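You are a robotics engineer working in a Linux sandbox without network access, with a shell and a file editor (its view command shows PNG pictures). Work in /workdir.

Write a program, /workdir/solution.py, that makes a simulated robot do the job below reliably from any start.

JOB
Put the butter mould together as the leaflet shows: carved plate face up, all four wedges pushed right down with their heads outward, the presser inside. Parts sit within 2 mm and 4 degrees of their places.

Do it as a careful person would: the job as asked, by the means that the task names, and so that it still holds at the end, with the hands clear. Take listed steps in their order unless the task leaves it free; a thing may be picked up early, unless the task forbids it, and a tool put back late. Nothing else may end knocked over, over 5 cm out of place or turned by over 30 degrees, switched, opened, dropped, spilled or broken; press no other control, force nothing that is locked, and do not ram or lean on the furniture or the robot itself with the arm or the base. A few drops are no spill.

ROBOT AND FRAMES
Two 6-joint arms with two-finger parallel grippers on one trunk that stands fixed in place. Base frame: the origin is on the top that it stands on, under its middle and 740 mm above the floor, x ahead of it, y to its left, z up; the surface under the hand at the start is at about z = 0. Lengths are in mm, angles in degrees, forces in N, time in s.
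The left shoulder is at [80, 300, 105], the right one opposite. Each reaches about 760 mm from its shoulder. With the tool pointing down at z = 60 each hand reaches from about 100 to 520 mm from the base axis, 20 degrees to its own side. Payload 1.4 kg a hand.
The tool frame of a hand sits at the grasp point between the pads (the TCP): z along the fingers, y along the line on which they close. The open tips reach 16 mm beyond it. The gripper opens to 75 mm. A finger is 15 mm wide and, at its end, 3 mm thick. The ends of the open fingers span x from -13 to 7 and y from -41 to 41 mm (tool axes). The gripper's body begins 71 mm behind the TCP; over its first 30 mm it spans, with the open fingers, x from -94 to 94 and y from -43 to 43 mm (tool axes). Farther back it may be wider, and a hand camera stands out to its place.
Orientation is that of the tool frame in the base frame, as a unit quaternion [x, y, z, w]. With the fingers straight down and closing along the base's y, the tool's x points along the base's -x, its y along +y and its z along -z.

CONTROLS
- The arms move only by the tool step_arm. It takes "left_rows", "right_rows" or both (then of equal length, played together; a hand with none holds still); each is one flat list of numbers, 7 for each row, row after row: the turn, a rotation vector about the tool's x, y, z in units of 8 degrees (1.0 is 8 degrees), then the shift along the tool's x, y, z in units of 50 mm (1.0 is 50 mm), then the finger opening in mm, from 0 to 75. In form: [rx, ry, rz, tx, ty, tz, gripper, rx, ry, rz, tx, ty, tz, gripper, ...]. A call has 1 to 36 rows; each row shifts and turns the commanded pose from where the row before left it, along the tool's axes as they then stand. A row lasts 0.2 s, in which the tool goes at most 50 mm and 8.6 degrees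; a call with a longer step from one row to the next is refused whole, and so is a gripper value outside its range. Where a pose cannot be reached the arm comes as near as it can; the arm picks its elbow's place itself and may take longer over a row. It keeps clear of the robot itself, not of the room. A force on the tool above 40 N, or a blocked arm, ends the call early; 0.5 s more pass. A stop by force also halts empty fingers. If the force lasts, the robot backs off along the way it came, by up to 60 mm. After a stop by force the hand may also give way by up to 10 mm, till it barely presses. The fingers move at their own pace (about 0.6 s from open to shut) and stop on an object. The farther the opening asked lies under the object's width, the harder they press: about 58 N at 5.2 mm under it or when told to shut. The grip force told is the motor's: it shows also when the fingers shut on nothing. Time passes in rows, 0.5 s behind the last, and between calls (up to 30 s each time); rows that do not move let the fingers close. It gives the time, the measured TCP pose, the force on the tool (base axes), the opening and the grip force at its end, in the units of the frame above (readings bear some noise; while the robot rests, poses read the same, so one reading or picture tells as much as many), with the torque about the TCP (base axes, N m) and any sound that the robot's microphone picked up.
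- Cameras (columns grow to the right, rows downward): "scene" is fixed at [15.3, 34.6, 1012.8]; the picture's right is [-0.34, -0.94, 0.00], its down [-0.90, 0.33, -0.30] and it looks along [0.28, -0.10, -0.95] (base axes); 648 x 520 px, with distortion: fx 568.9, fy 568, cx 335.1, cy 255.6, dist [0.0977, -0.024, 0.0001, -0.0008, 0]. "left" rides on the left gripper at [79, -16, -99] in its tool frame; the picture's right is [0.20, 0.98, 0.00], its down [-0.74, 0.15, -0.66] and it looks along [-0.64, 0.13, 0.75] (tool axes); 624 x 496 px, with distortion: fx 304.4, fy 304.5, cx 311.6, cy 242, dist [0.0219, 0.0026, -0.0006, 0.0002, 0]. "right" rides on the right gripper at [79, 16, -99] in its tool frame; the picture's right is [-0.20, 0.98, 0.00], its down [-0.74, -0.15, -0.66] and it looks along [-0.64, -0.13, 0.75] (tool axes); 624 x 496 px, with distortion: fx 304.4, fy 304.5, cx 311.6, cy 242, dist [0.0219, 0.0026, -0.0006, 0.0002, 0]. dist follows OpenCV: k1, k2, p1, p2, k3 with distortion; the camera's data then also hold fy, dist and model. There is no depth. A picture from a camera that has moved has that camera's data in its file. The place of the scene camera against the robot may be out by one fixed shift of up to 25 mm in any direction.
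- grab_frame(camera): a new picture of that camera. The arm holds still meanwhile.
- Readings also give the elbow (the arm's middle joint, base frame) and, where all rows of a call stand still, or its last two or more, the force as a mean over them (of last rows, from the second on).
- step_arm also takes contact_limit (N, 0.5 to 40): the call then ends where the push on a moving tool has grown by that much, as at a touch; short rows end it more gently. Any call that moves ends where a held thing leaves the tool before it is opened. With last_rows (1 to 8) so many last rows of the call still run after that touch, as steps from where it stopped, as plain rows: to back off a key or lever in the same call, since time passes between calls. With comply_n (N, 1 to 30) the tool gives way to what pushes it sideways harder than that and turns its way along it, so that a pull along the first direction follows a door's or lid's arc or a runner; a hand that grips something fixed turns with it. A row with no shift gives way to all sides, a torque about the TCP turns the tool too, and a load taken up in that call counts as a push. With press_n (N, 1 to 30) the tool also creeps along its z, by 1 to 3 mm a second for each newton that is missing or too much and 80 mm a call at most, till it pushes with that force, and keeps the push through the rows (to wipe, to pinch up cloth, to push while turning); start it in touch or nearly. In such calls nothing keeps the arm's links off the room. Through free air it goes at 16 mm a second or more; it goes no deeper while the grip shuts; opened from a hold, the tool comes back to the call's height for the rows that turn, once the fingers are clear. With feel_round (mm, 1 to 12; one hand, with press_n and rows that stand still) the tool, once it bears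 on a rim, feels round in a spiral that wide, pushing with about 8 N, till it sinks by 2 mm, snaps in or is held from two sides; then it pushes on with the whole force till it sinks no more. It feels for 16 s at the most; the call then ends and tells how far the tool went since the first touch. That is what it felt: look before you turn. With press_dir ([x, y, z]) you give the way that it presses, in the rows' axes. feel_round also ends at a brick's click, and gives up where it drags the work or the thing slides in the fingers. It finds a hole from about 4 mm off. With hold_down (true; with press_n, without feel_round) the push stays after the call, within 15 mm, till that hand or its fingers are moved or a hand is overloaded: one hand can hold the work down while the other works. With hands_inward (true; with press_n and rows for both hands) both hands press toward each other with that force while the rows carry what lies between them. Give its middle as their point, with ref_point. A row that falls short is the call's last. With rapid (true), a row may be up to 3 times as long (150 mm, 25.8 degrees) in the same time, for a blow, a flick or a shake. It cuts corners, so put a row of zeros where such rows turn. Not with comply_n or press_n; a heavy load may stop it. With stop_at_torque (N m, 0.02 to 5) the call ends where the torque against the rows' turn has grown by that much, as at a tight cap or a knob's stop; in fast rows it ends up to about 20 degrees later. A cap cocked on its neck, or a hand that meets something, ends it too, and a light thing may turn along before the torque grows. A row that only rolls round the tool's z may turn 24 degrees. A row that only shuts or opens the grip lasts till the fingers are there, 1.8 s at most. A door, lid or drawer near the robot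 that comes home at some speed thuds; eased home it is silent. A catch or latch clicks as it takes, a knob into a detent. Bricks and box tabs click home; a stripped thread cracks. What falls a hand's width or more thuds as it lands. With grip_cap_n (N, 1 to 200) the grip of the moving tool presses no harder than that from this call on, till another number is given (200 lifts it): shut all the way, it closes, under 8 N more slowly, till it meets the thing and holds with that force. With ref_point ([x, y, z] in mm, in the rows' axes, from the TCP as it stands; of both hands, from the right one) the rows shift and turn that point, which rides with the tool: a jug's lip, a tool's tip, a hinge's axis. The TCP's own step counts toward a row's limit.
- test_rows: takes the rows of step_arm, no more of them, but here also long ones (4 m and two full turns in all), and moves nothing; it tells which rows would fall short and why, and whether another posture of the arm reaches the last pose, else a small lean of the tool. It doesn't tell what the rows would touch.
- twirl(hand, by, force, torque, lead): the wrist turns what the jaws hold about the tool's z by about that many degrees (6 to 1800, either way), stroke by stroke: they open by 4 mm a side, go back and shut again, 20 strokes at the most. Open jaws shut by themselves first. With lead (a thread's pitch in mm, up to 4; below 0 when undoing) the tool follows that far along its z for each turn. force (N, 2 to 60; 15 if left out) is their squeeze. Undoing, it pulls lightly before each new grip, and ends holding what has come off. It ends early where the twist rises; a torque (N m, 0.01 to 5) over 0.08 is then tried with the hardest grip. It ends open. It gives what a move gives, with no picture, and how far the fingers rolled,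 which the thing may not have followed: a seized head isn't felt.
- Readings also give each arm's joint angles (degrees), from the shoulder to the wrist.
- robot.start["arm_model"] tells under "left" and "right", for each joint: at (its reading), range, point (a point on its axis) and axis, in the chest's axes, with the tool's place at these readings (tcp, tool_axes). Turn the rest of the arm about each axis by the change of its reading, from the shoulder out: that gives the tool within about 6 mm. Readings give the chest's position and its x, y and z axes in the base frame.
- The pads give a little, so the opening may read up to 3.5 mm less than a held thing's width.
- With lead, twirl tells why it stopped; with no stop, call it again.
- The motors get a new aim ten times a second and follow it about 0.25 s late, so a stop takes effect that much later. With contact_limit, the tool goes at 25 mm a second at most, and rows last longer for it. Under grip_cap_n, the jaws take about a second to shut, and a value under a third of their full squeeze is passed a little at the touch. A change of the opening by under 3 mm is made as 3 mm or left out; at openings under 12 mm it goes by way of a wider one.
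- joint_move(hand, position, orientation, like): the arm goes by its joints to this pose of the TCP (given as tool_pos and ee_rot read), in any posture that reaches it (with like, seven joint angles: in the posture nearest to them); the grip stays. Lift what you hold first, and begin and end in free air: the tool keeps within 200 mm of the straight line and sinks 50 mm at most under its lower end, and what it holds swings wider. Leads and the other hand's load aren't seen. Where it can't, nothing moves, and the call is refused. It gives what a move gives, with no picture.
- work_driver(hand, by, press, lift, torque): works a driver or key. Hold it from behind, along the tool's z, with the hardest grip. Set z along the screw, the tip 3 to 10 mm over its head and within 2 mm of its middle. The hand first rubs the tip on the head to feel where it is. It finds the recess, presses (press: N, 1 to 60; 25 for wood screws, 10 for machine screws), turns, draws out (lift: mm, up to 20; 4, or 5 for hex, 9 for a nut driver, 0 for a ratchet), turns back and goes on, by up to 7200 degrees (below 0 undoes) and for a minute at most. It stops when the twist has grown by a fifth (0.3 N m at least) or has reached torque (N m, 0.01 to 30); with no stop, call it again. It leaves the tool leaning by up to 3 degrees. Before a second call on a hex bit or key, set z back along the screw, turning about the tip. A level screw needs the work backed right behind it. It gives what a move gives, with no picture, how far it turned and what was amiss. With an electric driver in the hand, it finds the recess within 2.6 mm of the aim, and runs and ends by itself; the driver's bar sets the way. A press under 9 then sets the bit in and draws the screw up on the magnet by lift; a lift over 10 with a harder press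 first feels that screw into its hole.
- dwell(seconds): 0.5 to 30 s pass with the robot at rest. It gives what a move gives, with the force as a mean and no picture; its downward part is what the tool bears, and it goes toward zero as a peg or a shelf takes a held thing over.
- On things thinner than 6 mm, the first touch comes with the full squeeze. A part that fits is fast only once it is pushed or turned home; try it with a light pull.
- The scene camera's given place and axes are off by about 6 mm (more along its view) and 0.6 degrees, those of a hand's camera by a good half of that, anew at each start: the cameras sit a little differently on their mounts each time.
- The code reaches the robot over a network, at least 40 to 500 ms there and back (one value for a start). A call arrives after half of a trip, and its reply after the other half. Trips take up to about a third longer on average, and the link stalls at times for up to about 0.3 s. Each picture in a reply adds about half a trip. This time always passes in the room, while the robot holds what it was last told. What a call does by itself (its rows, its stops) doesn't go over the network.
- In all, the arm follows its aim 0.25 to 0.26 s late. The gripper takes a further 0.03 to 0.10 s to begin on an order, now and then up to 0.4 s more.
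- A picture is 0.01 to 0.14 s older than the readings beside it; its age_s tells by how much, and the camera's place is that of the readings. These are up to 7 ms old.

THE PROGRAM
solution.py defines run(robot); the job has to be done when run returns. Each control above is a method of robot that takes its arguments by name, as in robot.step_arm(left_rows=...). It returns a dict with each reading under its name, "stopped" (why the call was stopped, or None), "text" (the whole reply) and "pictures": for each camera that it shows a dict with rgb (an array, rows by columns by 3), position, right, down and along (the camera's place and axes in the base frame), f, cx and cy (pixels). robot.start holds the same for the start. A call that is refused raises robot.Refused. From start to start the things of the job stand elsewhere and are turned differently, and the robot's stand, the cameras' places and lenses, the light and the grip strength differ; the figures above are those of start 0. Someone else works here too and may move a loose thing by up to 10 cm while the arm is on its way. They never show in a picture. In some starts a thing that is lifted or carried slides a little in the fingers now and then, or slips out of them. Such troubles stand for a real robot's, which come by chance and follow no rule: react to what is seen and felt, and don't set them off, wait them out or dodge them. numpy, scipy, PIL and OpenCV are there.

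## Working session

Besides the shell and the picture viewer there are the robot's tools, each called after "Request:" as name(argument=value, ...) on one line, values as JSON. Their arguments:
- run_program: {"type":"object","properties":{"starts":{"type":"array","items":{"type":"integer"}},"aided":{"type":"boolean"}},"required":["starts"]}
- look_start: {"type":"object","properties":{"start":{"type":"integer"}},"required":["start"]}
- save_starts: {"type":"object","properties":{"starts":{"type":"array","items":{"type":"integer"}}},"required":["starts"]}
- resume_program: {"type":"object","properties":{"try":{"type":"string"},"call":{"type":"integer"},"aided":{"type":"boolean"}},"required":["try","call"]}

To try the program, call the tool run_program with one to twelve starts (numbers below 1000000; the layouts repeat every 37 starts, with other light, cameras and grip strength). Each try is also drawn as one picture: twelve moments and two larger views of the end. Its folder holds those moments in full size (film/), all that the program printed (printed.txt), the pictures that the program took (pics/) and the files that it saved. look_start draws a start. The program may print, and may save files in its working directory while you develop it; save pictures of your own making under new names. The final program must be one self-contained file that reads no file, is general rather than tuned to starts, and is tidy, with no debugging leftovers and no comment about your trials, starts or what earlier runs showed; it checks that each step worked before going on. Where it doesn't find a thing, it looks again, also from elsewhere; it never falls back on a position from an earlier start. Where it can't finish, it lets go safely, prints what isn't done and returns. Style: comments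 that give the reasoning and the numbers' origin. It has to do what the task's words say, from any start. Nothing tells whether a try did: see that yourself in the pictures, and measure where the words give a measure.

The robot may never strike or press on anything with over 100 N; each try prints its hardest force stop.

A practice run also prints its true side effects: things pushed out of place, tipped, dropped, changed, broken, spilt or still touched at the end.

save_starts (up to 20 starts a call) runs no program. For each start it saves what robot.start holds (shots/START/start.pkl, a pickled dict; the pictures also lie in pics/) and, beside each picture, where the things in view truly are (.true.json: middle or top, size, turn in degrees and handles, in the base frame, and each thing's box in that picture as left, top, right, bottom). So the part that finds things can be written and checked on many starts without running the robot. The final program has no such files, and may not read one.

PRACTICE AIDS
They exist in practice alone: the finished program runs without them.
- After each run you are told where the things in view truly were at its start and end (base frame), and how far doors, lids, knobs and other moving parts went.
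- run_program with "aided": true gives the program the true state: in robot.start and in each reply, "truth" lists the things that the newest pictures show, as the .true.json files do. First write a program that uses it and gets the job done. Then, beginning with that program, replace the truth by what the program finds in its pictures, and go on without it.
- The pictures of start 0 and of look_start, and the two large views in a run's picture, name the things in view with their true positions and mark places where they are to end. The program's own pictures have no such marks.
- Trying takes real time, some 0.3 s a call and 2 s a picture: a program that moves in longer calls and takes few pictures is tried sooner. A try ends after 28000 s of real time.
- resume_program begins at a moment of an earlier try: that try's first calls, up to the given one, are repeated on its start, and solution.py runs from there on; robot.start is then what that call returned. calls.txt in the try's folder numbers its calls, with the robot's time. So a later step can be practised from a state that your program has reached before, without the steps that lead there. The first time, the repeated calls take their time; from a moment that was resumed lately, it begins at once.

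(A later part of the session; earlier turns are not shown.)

Request:
run_program(starts=[2043,3001,3004,3007,3010,3013,3016,3019,3022,3025,3028])

```text
start 2043: the program ran to its end; ended at 2425 s after 644 calls; force stops 0; side effects: none; picture: runs/040_start2043/film.png
truly, at the start (base frame, mm): mould board middle [415.0, 50.0, 12.0], turned -114.0 degrees; carved plate middle [215.0, -141.0, 6.0], turned -65.0 degrees; mould side middle [369.0, 402.0, 43.0], turned -121.0 degrees; arched mould end middle [458.0, 349.0, 46.0], turned -31.0 degrees; wedge middle [413.0, -172.0, 43.0], turned -71.0 degrees; wedge middle [425.0, -208.0, 43.0], turned -71.0 degrees; mould side middle [413.0, 376.0, 43.0], turned -121.0 degrees; arched mould end middle [503.0, 323.0, 46.0], turned -31.0 degrees; wedge middle [437.0, -244.0, 43.0], turned -71.0 degrees; wedge middle [449.0, -280.0, 43.0], turned -71.0 degrees; butter presser middle [325.0, -423.0, 42.0], turned -121.0 degrees; wedge block middle [430.0, -223.0, 15.0], turned -71.0 degrees; drying rack middle [436.0, 363.0, 10.0], turned -31.0 degrees; butter mould leaflet middle [668.0, -14.0, 133.0], turned -88.0 degrees
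truly, at the end (base frame, mm): mould board middle [415.0, 50.0, 12.0], turned -114.0 degrees; mould side middle [449.0, 36.0, 46.0], turned -114.0 degrees; arched mould end middle [446.0, 121.0, 54.0], turned -114.0 degrees; wedge middle [413.0, -172.0, 43.0], turned -71.0 degrees; wedge middle [425.0, -208.0, 43.0], turned -71.0 degrees; mould side middle [382.0, 65.0, 46.0], turned 66.0 degrees; arched mould end middle [384.0, -20.0, 54.0], turned -114.0 degrees; wedge middle [344.0, -20.0, 77.0], turned 66.0 degrees; wedge middle [416.0, -47.0, 85.0], turned 65.0 degrees; butter presser middle [325.0, -423.0, 42.0], turned -121.0 degrees; drying rack middle [436.0, 363.0, 10.0], turned -31.0 degrees; wedge block middle [430.0, -222.0, 15.0], turned -71.0 degrees
Not done, because the wedge is nowhere to be seen. Not in place: wedge, presser

start 3001: the program ran to its end; ended at 954 s after 429 calls; force stops 0; side effects: none; picture: runs/040_start3001/film.png
truly, at the start (base frame, mm): mould board middle [309.0, -60.0, 12.0], turned -29.0 degrees; carved plate middle [362.0, -331.0, 6.0], turned -110.0 degrees; mould side middle [289.0, 263.0, 43.0], turned -93.0 degrees; arched mould end middle [393.0, 256.0, 46.0], turned -3.0 degrees; wedge middle [457.0, -273.0, 43.0], turned -76.0 degrees; wedge middle [466.0, -310.0, 43.0], turned -76.0 degrees; mould side middle [341.0, 260.0, 43.0], turned -93.0 degrees; arched mould end middle [444.0, 253.0, 46.0], turned -3.0 degrees; wedge middle [475.0, -347.0, 43.0], turned -76.0 degrees; wedge middle [484.0, -384.0, 43.0], turned -76.0 degrees; butter presser middle [332.0, -494.0, 42.0], turned 171.0 degrees; drying rack middle [367.0, 258.0, 10.0], turned -3.0 degrees; wedge block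 middle [470.0, -325.0, 15.0], turned -76.0 degrees; butter mould leaflet middle [643.0, -90.0, 133.0], turned -91.0 degrees
truly, at the end (base frame, mm): mould board middle [309.0, -60.0, 12.0], turned -29.0 degrees; mould side middle [327.0, -28.0, 46.0], turned -29.0 degrees; arched mould end middle [377.0, -98.0, 54.0], turned -29.0 degrees; wedge middle [208.0, -46.0, 57.0], turned 151.0 degrees; wedge middle [243.0, 18.0, 57.0], turned 151.0 degrees; mould side middle [291.0, -92.0, 46.0], turned -29.0 degrees; arched mould end middle [241.0, -23.0, 54.0], turned 151.0 degrees; wedge middle [375.0, -138.0, 57.0], turned -29.0 degrees; wedge middle [410.0, -73.0, 57.0], turned -29.0 degrees; butter presser middle [310.0, -60.0, 69.0], turned -29.0 degrees; drying rack middle [368.0, 258.0, 10.0], turned -4.0 degrees; wedge block middle [468.0, -323.0, 15.0], turned -76.0 degrees

start 3004: the program ran to its end; ended at 844 s after 436 calls; force stops 0; side effects: none; picture: runs/040_start3004/film.png
truly, at the start (base frame, mm): mould board middle [298.0, 170.0, 12.0], turned -142.0 degrees; carved plate middle [292.0, -83.0, 6.0], turned 62.0 degrees; mould side middle [243.0, 510.0, 43.0], turned -107.0 degrees; arched mould end middle [342.0, 480.0, 46.0], turned -17.0 degrees; wedge middle [458.0, -77.0, 43.0], turned -89.0 degrees; wedge middle [459.0, -115.0, 43.0], turned -89.0 degrees; mould side middle [293.0, 495.0, 43.0], turned -107.0 degrees; arched mould end middle [392.0, 464.0, 46.0], turned -17.0 degrees; wedge middle [459.0, -153.0, 43.0], turned -89.0 degrees; wedge middle [460.0, -191.0, 43.0], turned -89.0 degrees; butter presser middle [264.0, -331.0, 42.0], turned 163.0 degrees; drying rack middle [317.0, 487.0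, 10.0], turned -17.0 degrees; wedge block middle [459.0, -131.0, 15.0], turned -89.0 degrees; butter mould leaflet middle [627.0, 93.0, 133.0], turned -97.0 degrees
truly, at the end (base frame, mm): mould board middle [298.0, 170.0, 12.0], turned -142.0 degrees; mould side middle [320.0, 141.0, 46.0], turned -141.0 degrees; arched mould end middle [358.0, 219.0, 54.0], turned -141.0 degrees; wedge middle [394.0, 201.0, 57.0], turned 39.0 degrees; wedge middle [349.0, 258.0, 57.0], turned 39.0 degrees; mould side middle [274.0, 198.0, 46.0], turned -142.0 degrees; arched mould end middle [236.0, 122.0, 54.0], turned -141.0 degrees; wedge middle [200.0, 139.0, 57.0], turned -142.0 degrees; wedge middle [246.0, 82.0, 57.0], turned -141.0 degrees; butter presser middle [298.0, 171.0, 69.0], turned -141.0 degrees; drying rack middle [317.0, 487.0, 10.0], turned -17.0 degrees

start 3007: the program ran to its end; ended at 866 s after 453 calls; force stops 0; side effects: none; picture: runs/040_start3007/film.png
truly, at the start (base frame, mm): mould board middle [343.0, 200.0, 12.0], turned -115.0 degrees; carved plate middle [292.0, -90.0, 6.0], turned -175.0 degrees; mould side middle [194.0, 469.0, 43.0], turned -84.0 degrees; arched mould end middle [297.0, 480.0, 46.0], turned 6.0 degrees; wedge middle [439.0, -86.0, 43.0], turned -80.0 degrees; wedge middle [445.0, -123.0, 43.0], turned -80.0 degrees; mould side middle [245.0, 474.0, 43.0], turned -84.0 degrees; arched mould end middle [349.0, 486.0, 46.0], turned 6.0 degrees; wedge middle [452.0, -160.0, 43.0], turned -80.0 degrees; wedge middle [459.0, -198.0, 43.0], turned -80.0 degrees; butter presser middle [512.0, -321.0, 42.0], turned -148.0 degrees; drying rack middle [271.0, 477.0, 10.0], turned 6.0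 degrees; wedge block middle [448.0, -138.0, 15.0], turned -80.0 degrees
truly, at the end (base frame, mm): mould board middle [343.0, 200.0, 12.0], turned -115.0 degrees; mould side middle [376.0, 184.0, 46.0], turned 65.0 degrees; arched mould end middle [311.0, 128.0, 54.0], turned -115.0 degrees; wedge middle [349.0, 301.0, 57.0], turned 65.0 degrees; wedge middle [416.0, 270.0, 57.0], turned 65.0 degrees; mould side middle [309.0, 214.0, 46.0], turned -115.0 degrees; arched mould end middle [375.0, 270.0, 54.0], turned -115.0 degrees; wedge middle [270.0, 128.0, 57.0], turned -115.0 degrees; wedge middle [337.0, 97.0, 57.0], turned -115.0 degrees; butter presser middle [343.0, 200.0, 69.0], turned -115.0 degrees; drying rack middle [271.0, 477.0, 10.0], turned 6.0 degrees; wedge block middle [448.0, -138.0, 15.0], turned -81.0 degrees

start 3010: the program ran to its end; ended at 845 s after 454 calls; force stops 0; side effects: none; picture: runs/040_start3010/film.png
truly, at the start (base frame, mm): mould board middle [296.0, 118.0, 12.0], turned -11.0 degrees; carved plate middle [352.0, -127.0, 6.0], turned -73.0 degrees; mould side middle [157.0, 458.0, 43.0], turned -108.0 degrees; arched mould end middle [256.0, 427.0, 46.0], turned -18.0 degrees; wedge middle [499.0, -45.0, 43.0], turned -66.0 degrees; wedge middle [515.0, -80.0, 43.0], turned -66.0 degrees; mould side middle [206.0, 442.0, 43.0], turned -108.0 degrees; arched mould end middle [306.0, 411.0, 46.0], turned -18.0 degrees; wedge middle [531.0, -115.0, 43.0], turned -66.0 degrees; wedge middle [547.0, -149.0, 43.0], turned -66.0 degrees; butter presser middle [352.0, -357.0, 42.0], turned -175.0 degrees; drying rack middle [231.0, 435.0, 10.0], turned -18.0 degrees; wedge block middle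 [522.0, -94.0, 15.0], turned -66.0 degrees
truly, at the end (base frame, mm): mould board middle [296.0, 118.0, 12.0], turned -11.0 degrees; mould side middle [303.0, 153.0, 46.0], turned 169.0 degrees; arched mould end middle [220.0, 132.0, 54.0], turned 169.0 degrees; wedge middle [196.0, 99.0, 57.0], turned 169.0 degrees; wedge middle [383.0, 64.0, 57.0], turned -11.0 degrees; mould side middle [289.0, 81.0, 46.0], turned 169.0 degrees; arched mould end middle [373.0, 103.0, 54.0], turned 169.0 degrees; wedge middle [397.0, 135.0, 57.0], turned -11.0 degrees; wedge middle [210.0, 171.0, 57.0], turned 169.0 degrees; butter presser middle [297.0, 117.0, 69.0], turned 169.0 degrees; drying rack middle [231.0, 435.0, 10.0], turned -18.0 degrees

start 3013: the program ran to its end; ended at 392 s after 129 calls; force stops 0; side effects: none; picture: runs/040_start3013/film.png
truly, at the start (base frame, mm): mould board middle [251.0, -38.0, 12.0], turned -131.0 degrees; carved plate middle [174.0, -305.0, 6.0], turned -101.0 degrees; mould side middle [299.0, 230.0, 43.0], turned -62.0 degrees; arched mould end middle [390.0, 279.0, 46.0], turned 28.0 degrees; wedge middle [388.0, -297.0, 43.0], turned -81.0 degrees; wedge middle [394.0, -335.0, 43.0], turned -81.0 degrees; mould side middle [344.0, 254.0, 43.0], turned -62.0 degrees; arched mould end middle [436.0, 303.0, 46.0], turned 28.0 degrees; wedge middle [400.0, -372.0, 43.0], turned -81.0 degrees; wedge middle [406.0, -410.0, 43.0], turned -81.0 degrees; butter presser middle [340.0, -494.0, 42.0], turned -168.0 degrees; drying rack middle [367.0, 267.0, 10.0], turned 28.0 degrees; wedge block middle [396.0, -350.0, 15.0], turned -81.0 degrees; butter mould leaflet middle [583.0, -75.0, 133.0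], turned -81.0 degrees
truly, at the end (base frame, mm): mould board middle [251.0, -38.0, 12.0], turned -131.0 degrees; carved plate middle [147.0, -360.0, 6.0], turned -101.0 degrees; mould side middle [299.0, 230.0, 43.0], turned -62.0 degrees; wedge middle [388.0, -297.0, 43.0], turned -81.0 degrees; wedge middle [394.0, -335.0, 43.0], turned -81.0 degrees; arched mould end middle [436.0, 303.0, 46.0], turned 28.0 degrees; wedge middle [400.0, -372.0, 43.0], turned -81.0 degrees; wedge middle [406.0, -410.0, 43.0], turned -81.0 degrees; butter presser middle [340.0, -494.0, 42.0], turned -168.0 degrees; wedge block middle [396.0, -350.0, 15.0], turned -81.0 degrees; drying rack middle [367.0, 267.0, 10.0], turned 28.0 degrees
Not done, because right hand out of reach, approached as far as the arm can. Not in place: plate, side, end, wedge, presser

start 3016: the program ran to its end; ended at 931 s after 457 calls; force stops 0; side effects: none; picture: runs/040_start3016/film.png
truly, at the start (base frame, mm): mould board middle [270.0, -61.0, 12.0], turned 24.0 degrees; carved plate middle [244.0, -292.0, 6.0], turned 100.0 degrees; mould side middle [336.0, 254.0, 43.0], turned -112.0 degrees; arched mould end middle [432.0, 216.0, 46.0], turned -22.0 degrees; wedge middle [345.0, -240.0, 43.0], turned -75.0 degrees; wedge middle [355.0, -277.0, 43.0], turned -75.0 degrees; mould side middle [384.0, 235.0, 43.0], turned -112.0 degrees; arched mould end middle [481.0, 196.0, 46.0], turned -22.0 degrees; wedge middle [364.0, -313.0, 43.0], turned -75.0 degrees; wedge middle [374.0, -350.0, 43.0], turned -75.0 degrees; butter presser middle [315.0, -540.0, 42.0], turned 130.0 degrees; wedge block middle [359.0, -292.0, 15.0], turned -75.0 degrees;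 drying rack middle [408.0, 225.0, 10.0], turned -22.0 degrees; butter mould leaflet middle [587.0, -150.0, 133.0], turned -102.0 degrees
truly, at the end (base frame, mm): mould board middle [270.0, -61.0, 12.0], turned 24.0 degrees; mould side middle [285.0, -94.0, 46.0], turned -156.0 degrees; arched mould end middle [199.0, -93.0, 54.0], turned -156.0 degrees; wedge middle [168.0, -66.0, 57.0], turned -156.0 degrees; wedge middle [198.0, -134.0, 57.0], turned -155.0 degrees; mould side middle [255.0, -28.0, 46.0], turned -156.0 degrees; arched mould end middle [340.0, -29.0, 54.0], turned -156.0 degrees; wedge middle [371.0, -55.0, 57.0], turned 24.0 degrees; wedge middle [341.0, 11.0, 57.0], turned 24.0 degrees; butter presser middle [269.0, -61.0, 69.0], turned -155.0 degrees; wedge block middle [357.0, -292.0, 15.0], turned -76.0 degrees; drying rack middle [409.0, 225.0, 10.0], turned -21.0 degrees

start 3019: the program ran to its end; ended at 1027 s after 491 calls; force stops 0; side effects: none; picture: runs/040_start3019/film.png
truly, at the start (base frame, mm): mould board middle [218.0, -11.0, 12.0], turned -20.0 degrees; carved plate middle [255.0, -300.0, 6.0], turned -108.0 degrees; mould side middle [273.0, 235.0, 43.0], turned -88.0 degrees; arched mould end middle [377.0, 240.0, 46.0], turned 2.0 degrees; wedge middle [404.0, -210.0, 43.0], turned -94.0 degrees; wedge middle [402.0, -248.0, 43.0], turned -94.0 degrees; mould side middle [325.0, 237.0, 43.0], turned -88.0 degrees; arched mould end middle [429.0, 242.0, 46.0], turned 2.0 degrees; wedge middle [399.0, -286.0, 43.0], turned -94.0 degrees; wedge middle [397.0, -324.0, 43.0], turned -94.0 degrees; butter presser middle [302.0, -465.0, 42.0], turned 74.0 degrees; wedge block middle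 [401.0, -264.0, 15.0], turned -94.0 degrees; drying rack middle [351.0, 238.0, 10.0], turned 2.0 degrees; butter mould leaflet middle [641.0, -162.0, 133.0], turned -75.0 degrees
truly, at the end (base frame, mm): mould board middle [218.0, -11.0, 12.0], turned -20.0 degrees; mould side middle [205.0, -46.0, 46.0], turned -20.0 degrees; arched mould end middle [290.0, -38.0, 54.0], turned -20.0 degrees; wedge middle [142.0, 56.0, 57.0], turned 160.0 degrees; wedge middle [295.0, -79.0, 57.0], turned -21.0 degrees; mould side middle [231.0, 23.0, 46.0], turned -20.0 degrees; arched mould end middle [146.0, 16.0, 54.0], turned -20.0 degrees; wedge middle [320.0, -10.0, 57.0], turned -20.0 degrees; wedge middle [116.0, -12.0, 57.0], turned 160.0 degrees; butter presser middle [217.0, -11.0, 69.0], turned 160.0 degrees; drying rack middle [351.0, 238.0, 10.0], turned 2.0 degrees; wedge block middle [399.0, -266.0, 15.0], turned -94.0 degrees

start 3022: the program ran to its end; ended at 1028 s after 423 calls; force stops 0; side effects: none; picture: runs/040_start3022/film.png
truly, at the start (base frame, mm): mould board middle [360.0, -29.0, 12.0], turned -163.0 degrees; carved plate middle [305.0, -288.0, 6.0], turned -117.0 degrees; mould side middle [233.0, 290.0, 43.0], turned -57.0 degrees; arched mould end middle [321.0, 346.0, 46.0], turned 33.0 degrees; wedge middle [453.0, -239.0, 43.0], turned -58.0 degrees; wedge middle [474.0, -271.0, 43.0], turned -58.0 degrees; mould side middle [277.0, 318.0, 43.0], turned -57.0 degrees; arched mould end middle [365.0, 374.0, 46.0], turned 33.0 degrees; wedge middle [494.0, -303.0, 43.0], turned -58.0 degrees; wedge middle [514.0, -335.0, 43.0], turned -58.0 degrees; butter presser middle [371.0, -477.0, 42.0],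 turned 55.0 degrees; drying rack middle [299.0, 332.0, 10.0], turned 33.0 degrees; butter mould leaflet middle [655.0, 61.0, 133.0], turned -90.0 degrees; wedge block middle [482.0, -284.0, 15.0], turned -58.0 degrees
truly, at the end (base frame, mm): mould board middle [359.0, -29.0, 12.0], turned -163.0 degrees; mould side middle [348.0, 6.0, 46.0], turned 17.0 degrees; arched mould end middle [285.0, -52.0, 54.0], turned 17.0 degrees; wedge middle [257.0, -22.0, 57.0], turned -163.0 degrees; wedge middle [279.0, -93.0, 57.0], turned -163.0 degrees; mould side middle [370.0, -64.0, 46.0], turned 17.0 degrees; arched mould end middle [433.0, -7.0, 54.0], turned 18.0 degrees; wedge middle [461.0, -37.0, 57.0], turned 17.0 degrees; wedge middle [439.0, 33.0, 57.0], turned 18.0 degrees; butter presser middle [359.0, -30.0, 69.0], turned -162.0 degrees; drying rack middle [299.0, 332.0, 10.0], turned 33.0 degrees; wedge block middle [480.0, -281.0, 15.0], turned -59.0 degrees

start 3025: the program ran to its end; ended at 748 s after 304 calls; force stops 0; side effects: mould wedge3 is still touched; picture: runs/040_start3025/film.png
truly, at the start (base frame, mm): mould board middle [379.0, 124.0, 12.0], turned -164.0 degrees; carved plate middle [187.0, -74.0, 6.0], turned 157.0 degrees; mould side middle [243.0, 347.0, 43.0], turned -85.0 degrees; arched mould end middle [346.0, 357.0, 46.0], turned 5.0 degrees; wedge middle [480.0, -38.0, 43.0], turned -116.0 degrees; wedge middle [464.0, -72.0, 43.0], turned -116.0 degrees; mould side middle [294.0, 352.0, 43.0], turned -85.0 degrees; arched mould end middle [398.0, 361.0, 46.0], turned 5.0 degrees; wedge middle [447.0, -106.0, 43.0], turned -116.0 degrees; wedge middle [430.0, -140.0, 43.0], turned -116.0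 degrees; butter presser middle [325.0, -316.0, 42.0], turned -65.0 degrees; drying rack middle [320.0, 354.0, 10.0], turned 5.0 degrees; wedge block middle [457.0, -86.0, 15.0], turned -116.0 degrees; butter mould leaflet middle [667.0, 165.0, 133.0], turned -90.0 degrees
truly, at the end (base frame, mm): mould board middle [379.0, 124.0, 12.0], turned -164.0 degrees; carved plate middle [378.0, 124.0, 22.0], turned -164.0 degrees; mould side middle [389.0, 88.0, 46.0], turned -164.0 degrees; arched mould end middle [304.0, 103.0, 54.0], turned -164.0 degrees; wedge middle [480.0, -37.0, 43.0], turned -117.0 degrees; wedge middle [463.0, -71.0, 43.0], turned -116.0 degrees; mould side middle [369.0, 159.0, 46.0], turned -164.0 degrees; arched mould end middle [453.0, 144.0, 54.0], turned -164.0 degrees; wedge middle [446.0, -105.0, 43.0], turned -117.0 degrees; wedge middle [198.0, -396.0, 156.0], turned -163.0 degrees; butter presser middle [325.0, -316.0, 42.0], turned -65.0 degrees; drying rack middle [320.0, 354.0, 10.0], turned 5.0 degrees; wedge block middle [456.0, -85.0, 15.0], turned -117.0 degrees
Not done, because the wedge is not where it was. Not in place: wedge, presser

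start 3028: the program ran to its end; ended at 884 s after 473 calls; force stops 0; side effects: none; picture: runs/040_start3028/film.png
truly, at the start (base frame, mm): mould board middle [347.0, 64.0, 12.0], turned -99.0 degrees; carved plate middle [270.0, -171.0, 6.0], turned -148.0 degrees; mould side middle [199.0, 361.0, 43.0], turned -111.0 degrees; arched mould end middle [296.0, 324.0, 46.0], turned -21.0 degrees; wedge middle [471.0, -90.0, 43.0], turned -87.0 degrees; wedge middle [473.0, -128.0, 43.0], turned -87.0 degrees; mould side middle [247.0, 343.0, 43.0], turned -111.0 degrees; arched mould end middle [344.0, 305.0, 46.0], turned -21.0 degrees; wedge middle [475.0, -166.0, 43.0], turned -87.0 degrees; wedge middle [477.0, -204.0, 43.0], turned -87.0 degrees; butter presser middle [372.0, -374.0, 42.0], turned -178.0 degrees; drying rack middle [272.0, 333.0, 10.0], turned -21.0 degrees; wedge block middle [474.0, -144.0, 15.0], turned -87.0 degrees; butter mould leaflet middle [652.0, -73.0, 133.0], turned -84.0 degrees
truly, at the end (base frame, mm): mould board middle [347.0, 64.0, 12.0], turned -99.0 degrees; mould side middle [311.0, 70.0, 46.0], turned 81.0 degrees; arched mould end middle [359.0, 141.0, 54.0], turned -99.0 degrees; wedge middle [399.0, 152.0, 57.0], turned 80.0 degrees; wedge middle [327.0, 164.0, 57.0], turned 81.0 degrees; mould side middle [383.0, 58.0, 46.0], turned 81.0 degrees; arched mould end middle [335.0, -13.0, 54.0], turned -100.0 degrees; wedge middle [368.0, -35.0, 57.0], turned -100.0 degrees; wedge middle [295.0, -23.0, 57.0], turned -100.0 degrees; butter presser middle [347.0, 64.0, 69.0], turned -100.0 degrees; drying rack middle [271.0, 333.0, 10.0], turned -21.0 degrees; wedge block middle [474.0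, -144.0, 15.0], turned -88.0 degrees
```

```bash
cd /workdir; ls runs/040_start3025/pics | grep png | tail -45 | tr '\n' ' '; echo; ls runs/040_start3013/pics | grep png | tr '\n' ' '; sed -n '45,75p' runs/040_start3013/calls.txt | cut -c1-130; python3 - <<'EOF'
import cv2,glob,numpy as np
def tile(fs):
    ims=[]
    for f in fs:
        im=cv2.resize(cv2.imread(f)[::-1,::-1].copy(),(440,350)); cv2.putText(im,f.split('/')[-1][:-4],(4,24),0,.8,(0,255,255),2); ims.append(im)
    return ims
a=sorted(glob.glob('runs/040_start3025/pics/*.png')); b=sorted(glob.glob('runs/040_start3013/pics/*.png'))
k=[i for i,f in enumerate(a) if int(f.split('/')[-1].split('_')[0])>=0]
ims=tile(a[-36:-16:2])+tile(b[-20::2])
cv2.imwrite('v/m.jpg',np.vstack([np.hstack(ims[k:k+5]) for k in range(0,20,5)]))
EOF
```

```text
203_left.png 206_left.png 208_left.png 210_left.png 212_left.png 215_left.png 218_left.png 223_left.png 225_left.png 227_left.png 230_left.png 233_left.png 236_right.png 238_right.png 241_right.png 245_right.png 246_right.png 251_right.png 253_right.png 256_right.png 258_right.png 265_left.png 267_left.png 270_left.png 273_left.png 276_right.png 278_right.png 285_left.png 287_left.png 289_left.png 293_left.png 296_right.png 302_left.png 304_left.png 307_left.png 310_left.png 313_right.png 319_left.png 322_left.png 324_left.png 327_left.png 330_right.png 336_right.png 341_right.png 346_right.png 
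000_left.png 000_right.png 000_scene.png 004_scene.png 007_right.png 010_right.png 013_right.png 016_right.png 020_left.png 025_right.png 028_right.png 033_left.png 036_left.png 041_right.png 043_right.png 048_scene.png 051_right.png 054_right.png 056_right.png 062_right.png 064_right.png 071_right.png 075_left.png 079_right.png 083_left.png 087_right.png 089_right.png 095_right.png 098_left.png 102_right.png 107_left.png 111_right.png 113_right.png 119_right.png 122_left.png 126_right.png 131_left.png 134_right.png 137_right.png 142_right.png 146_left.png 150_right.png 154_left.png 158_right.png 160_right.png 45 128.3 s step_arm
46 128.4 s grab_frame
47 129.7 s step_arm
48 130.6 s step_arm
49 132.5 s step_arm
50 139.0 s step_arm
51 139.2 s grab_frame
52 143.2 s step_arm
53 148.7 s step_arm
54 148.9 s grab_frame
55 153.2 s step_arm
56 160.9 s step_arm
57 161.1 s grab_frame
58 167.7 s step_arm
59 175.7 s step_arm
60 175.8 s grab_frame
61 183.6 s step_arm
62 188.6 s step_arm
63 188.7 s grab_frame
64 190.8 s step_arm
65 190.9 s grab_frame
66 192.2 s step_arm
67 193.1 s step_arm
68 195.0 s step_arm
69 201.5 s step_arm
70 201.7 s grab_frame
71 205.7 s step_arm
72 211.2 s step_arm
73 211.3 s grab_frame
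74 215.8 s step_arm
75 223.4 s step_arm
```

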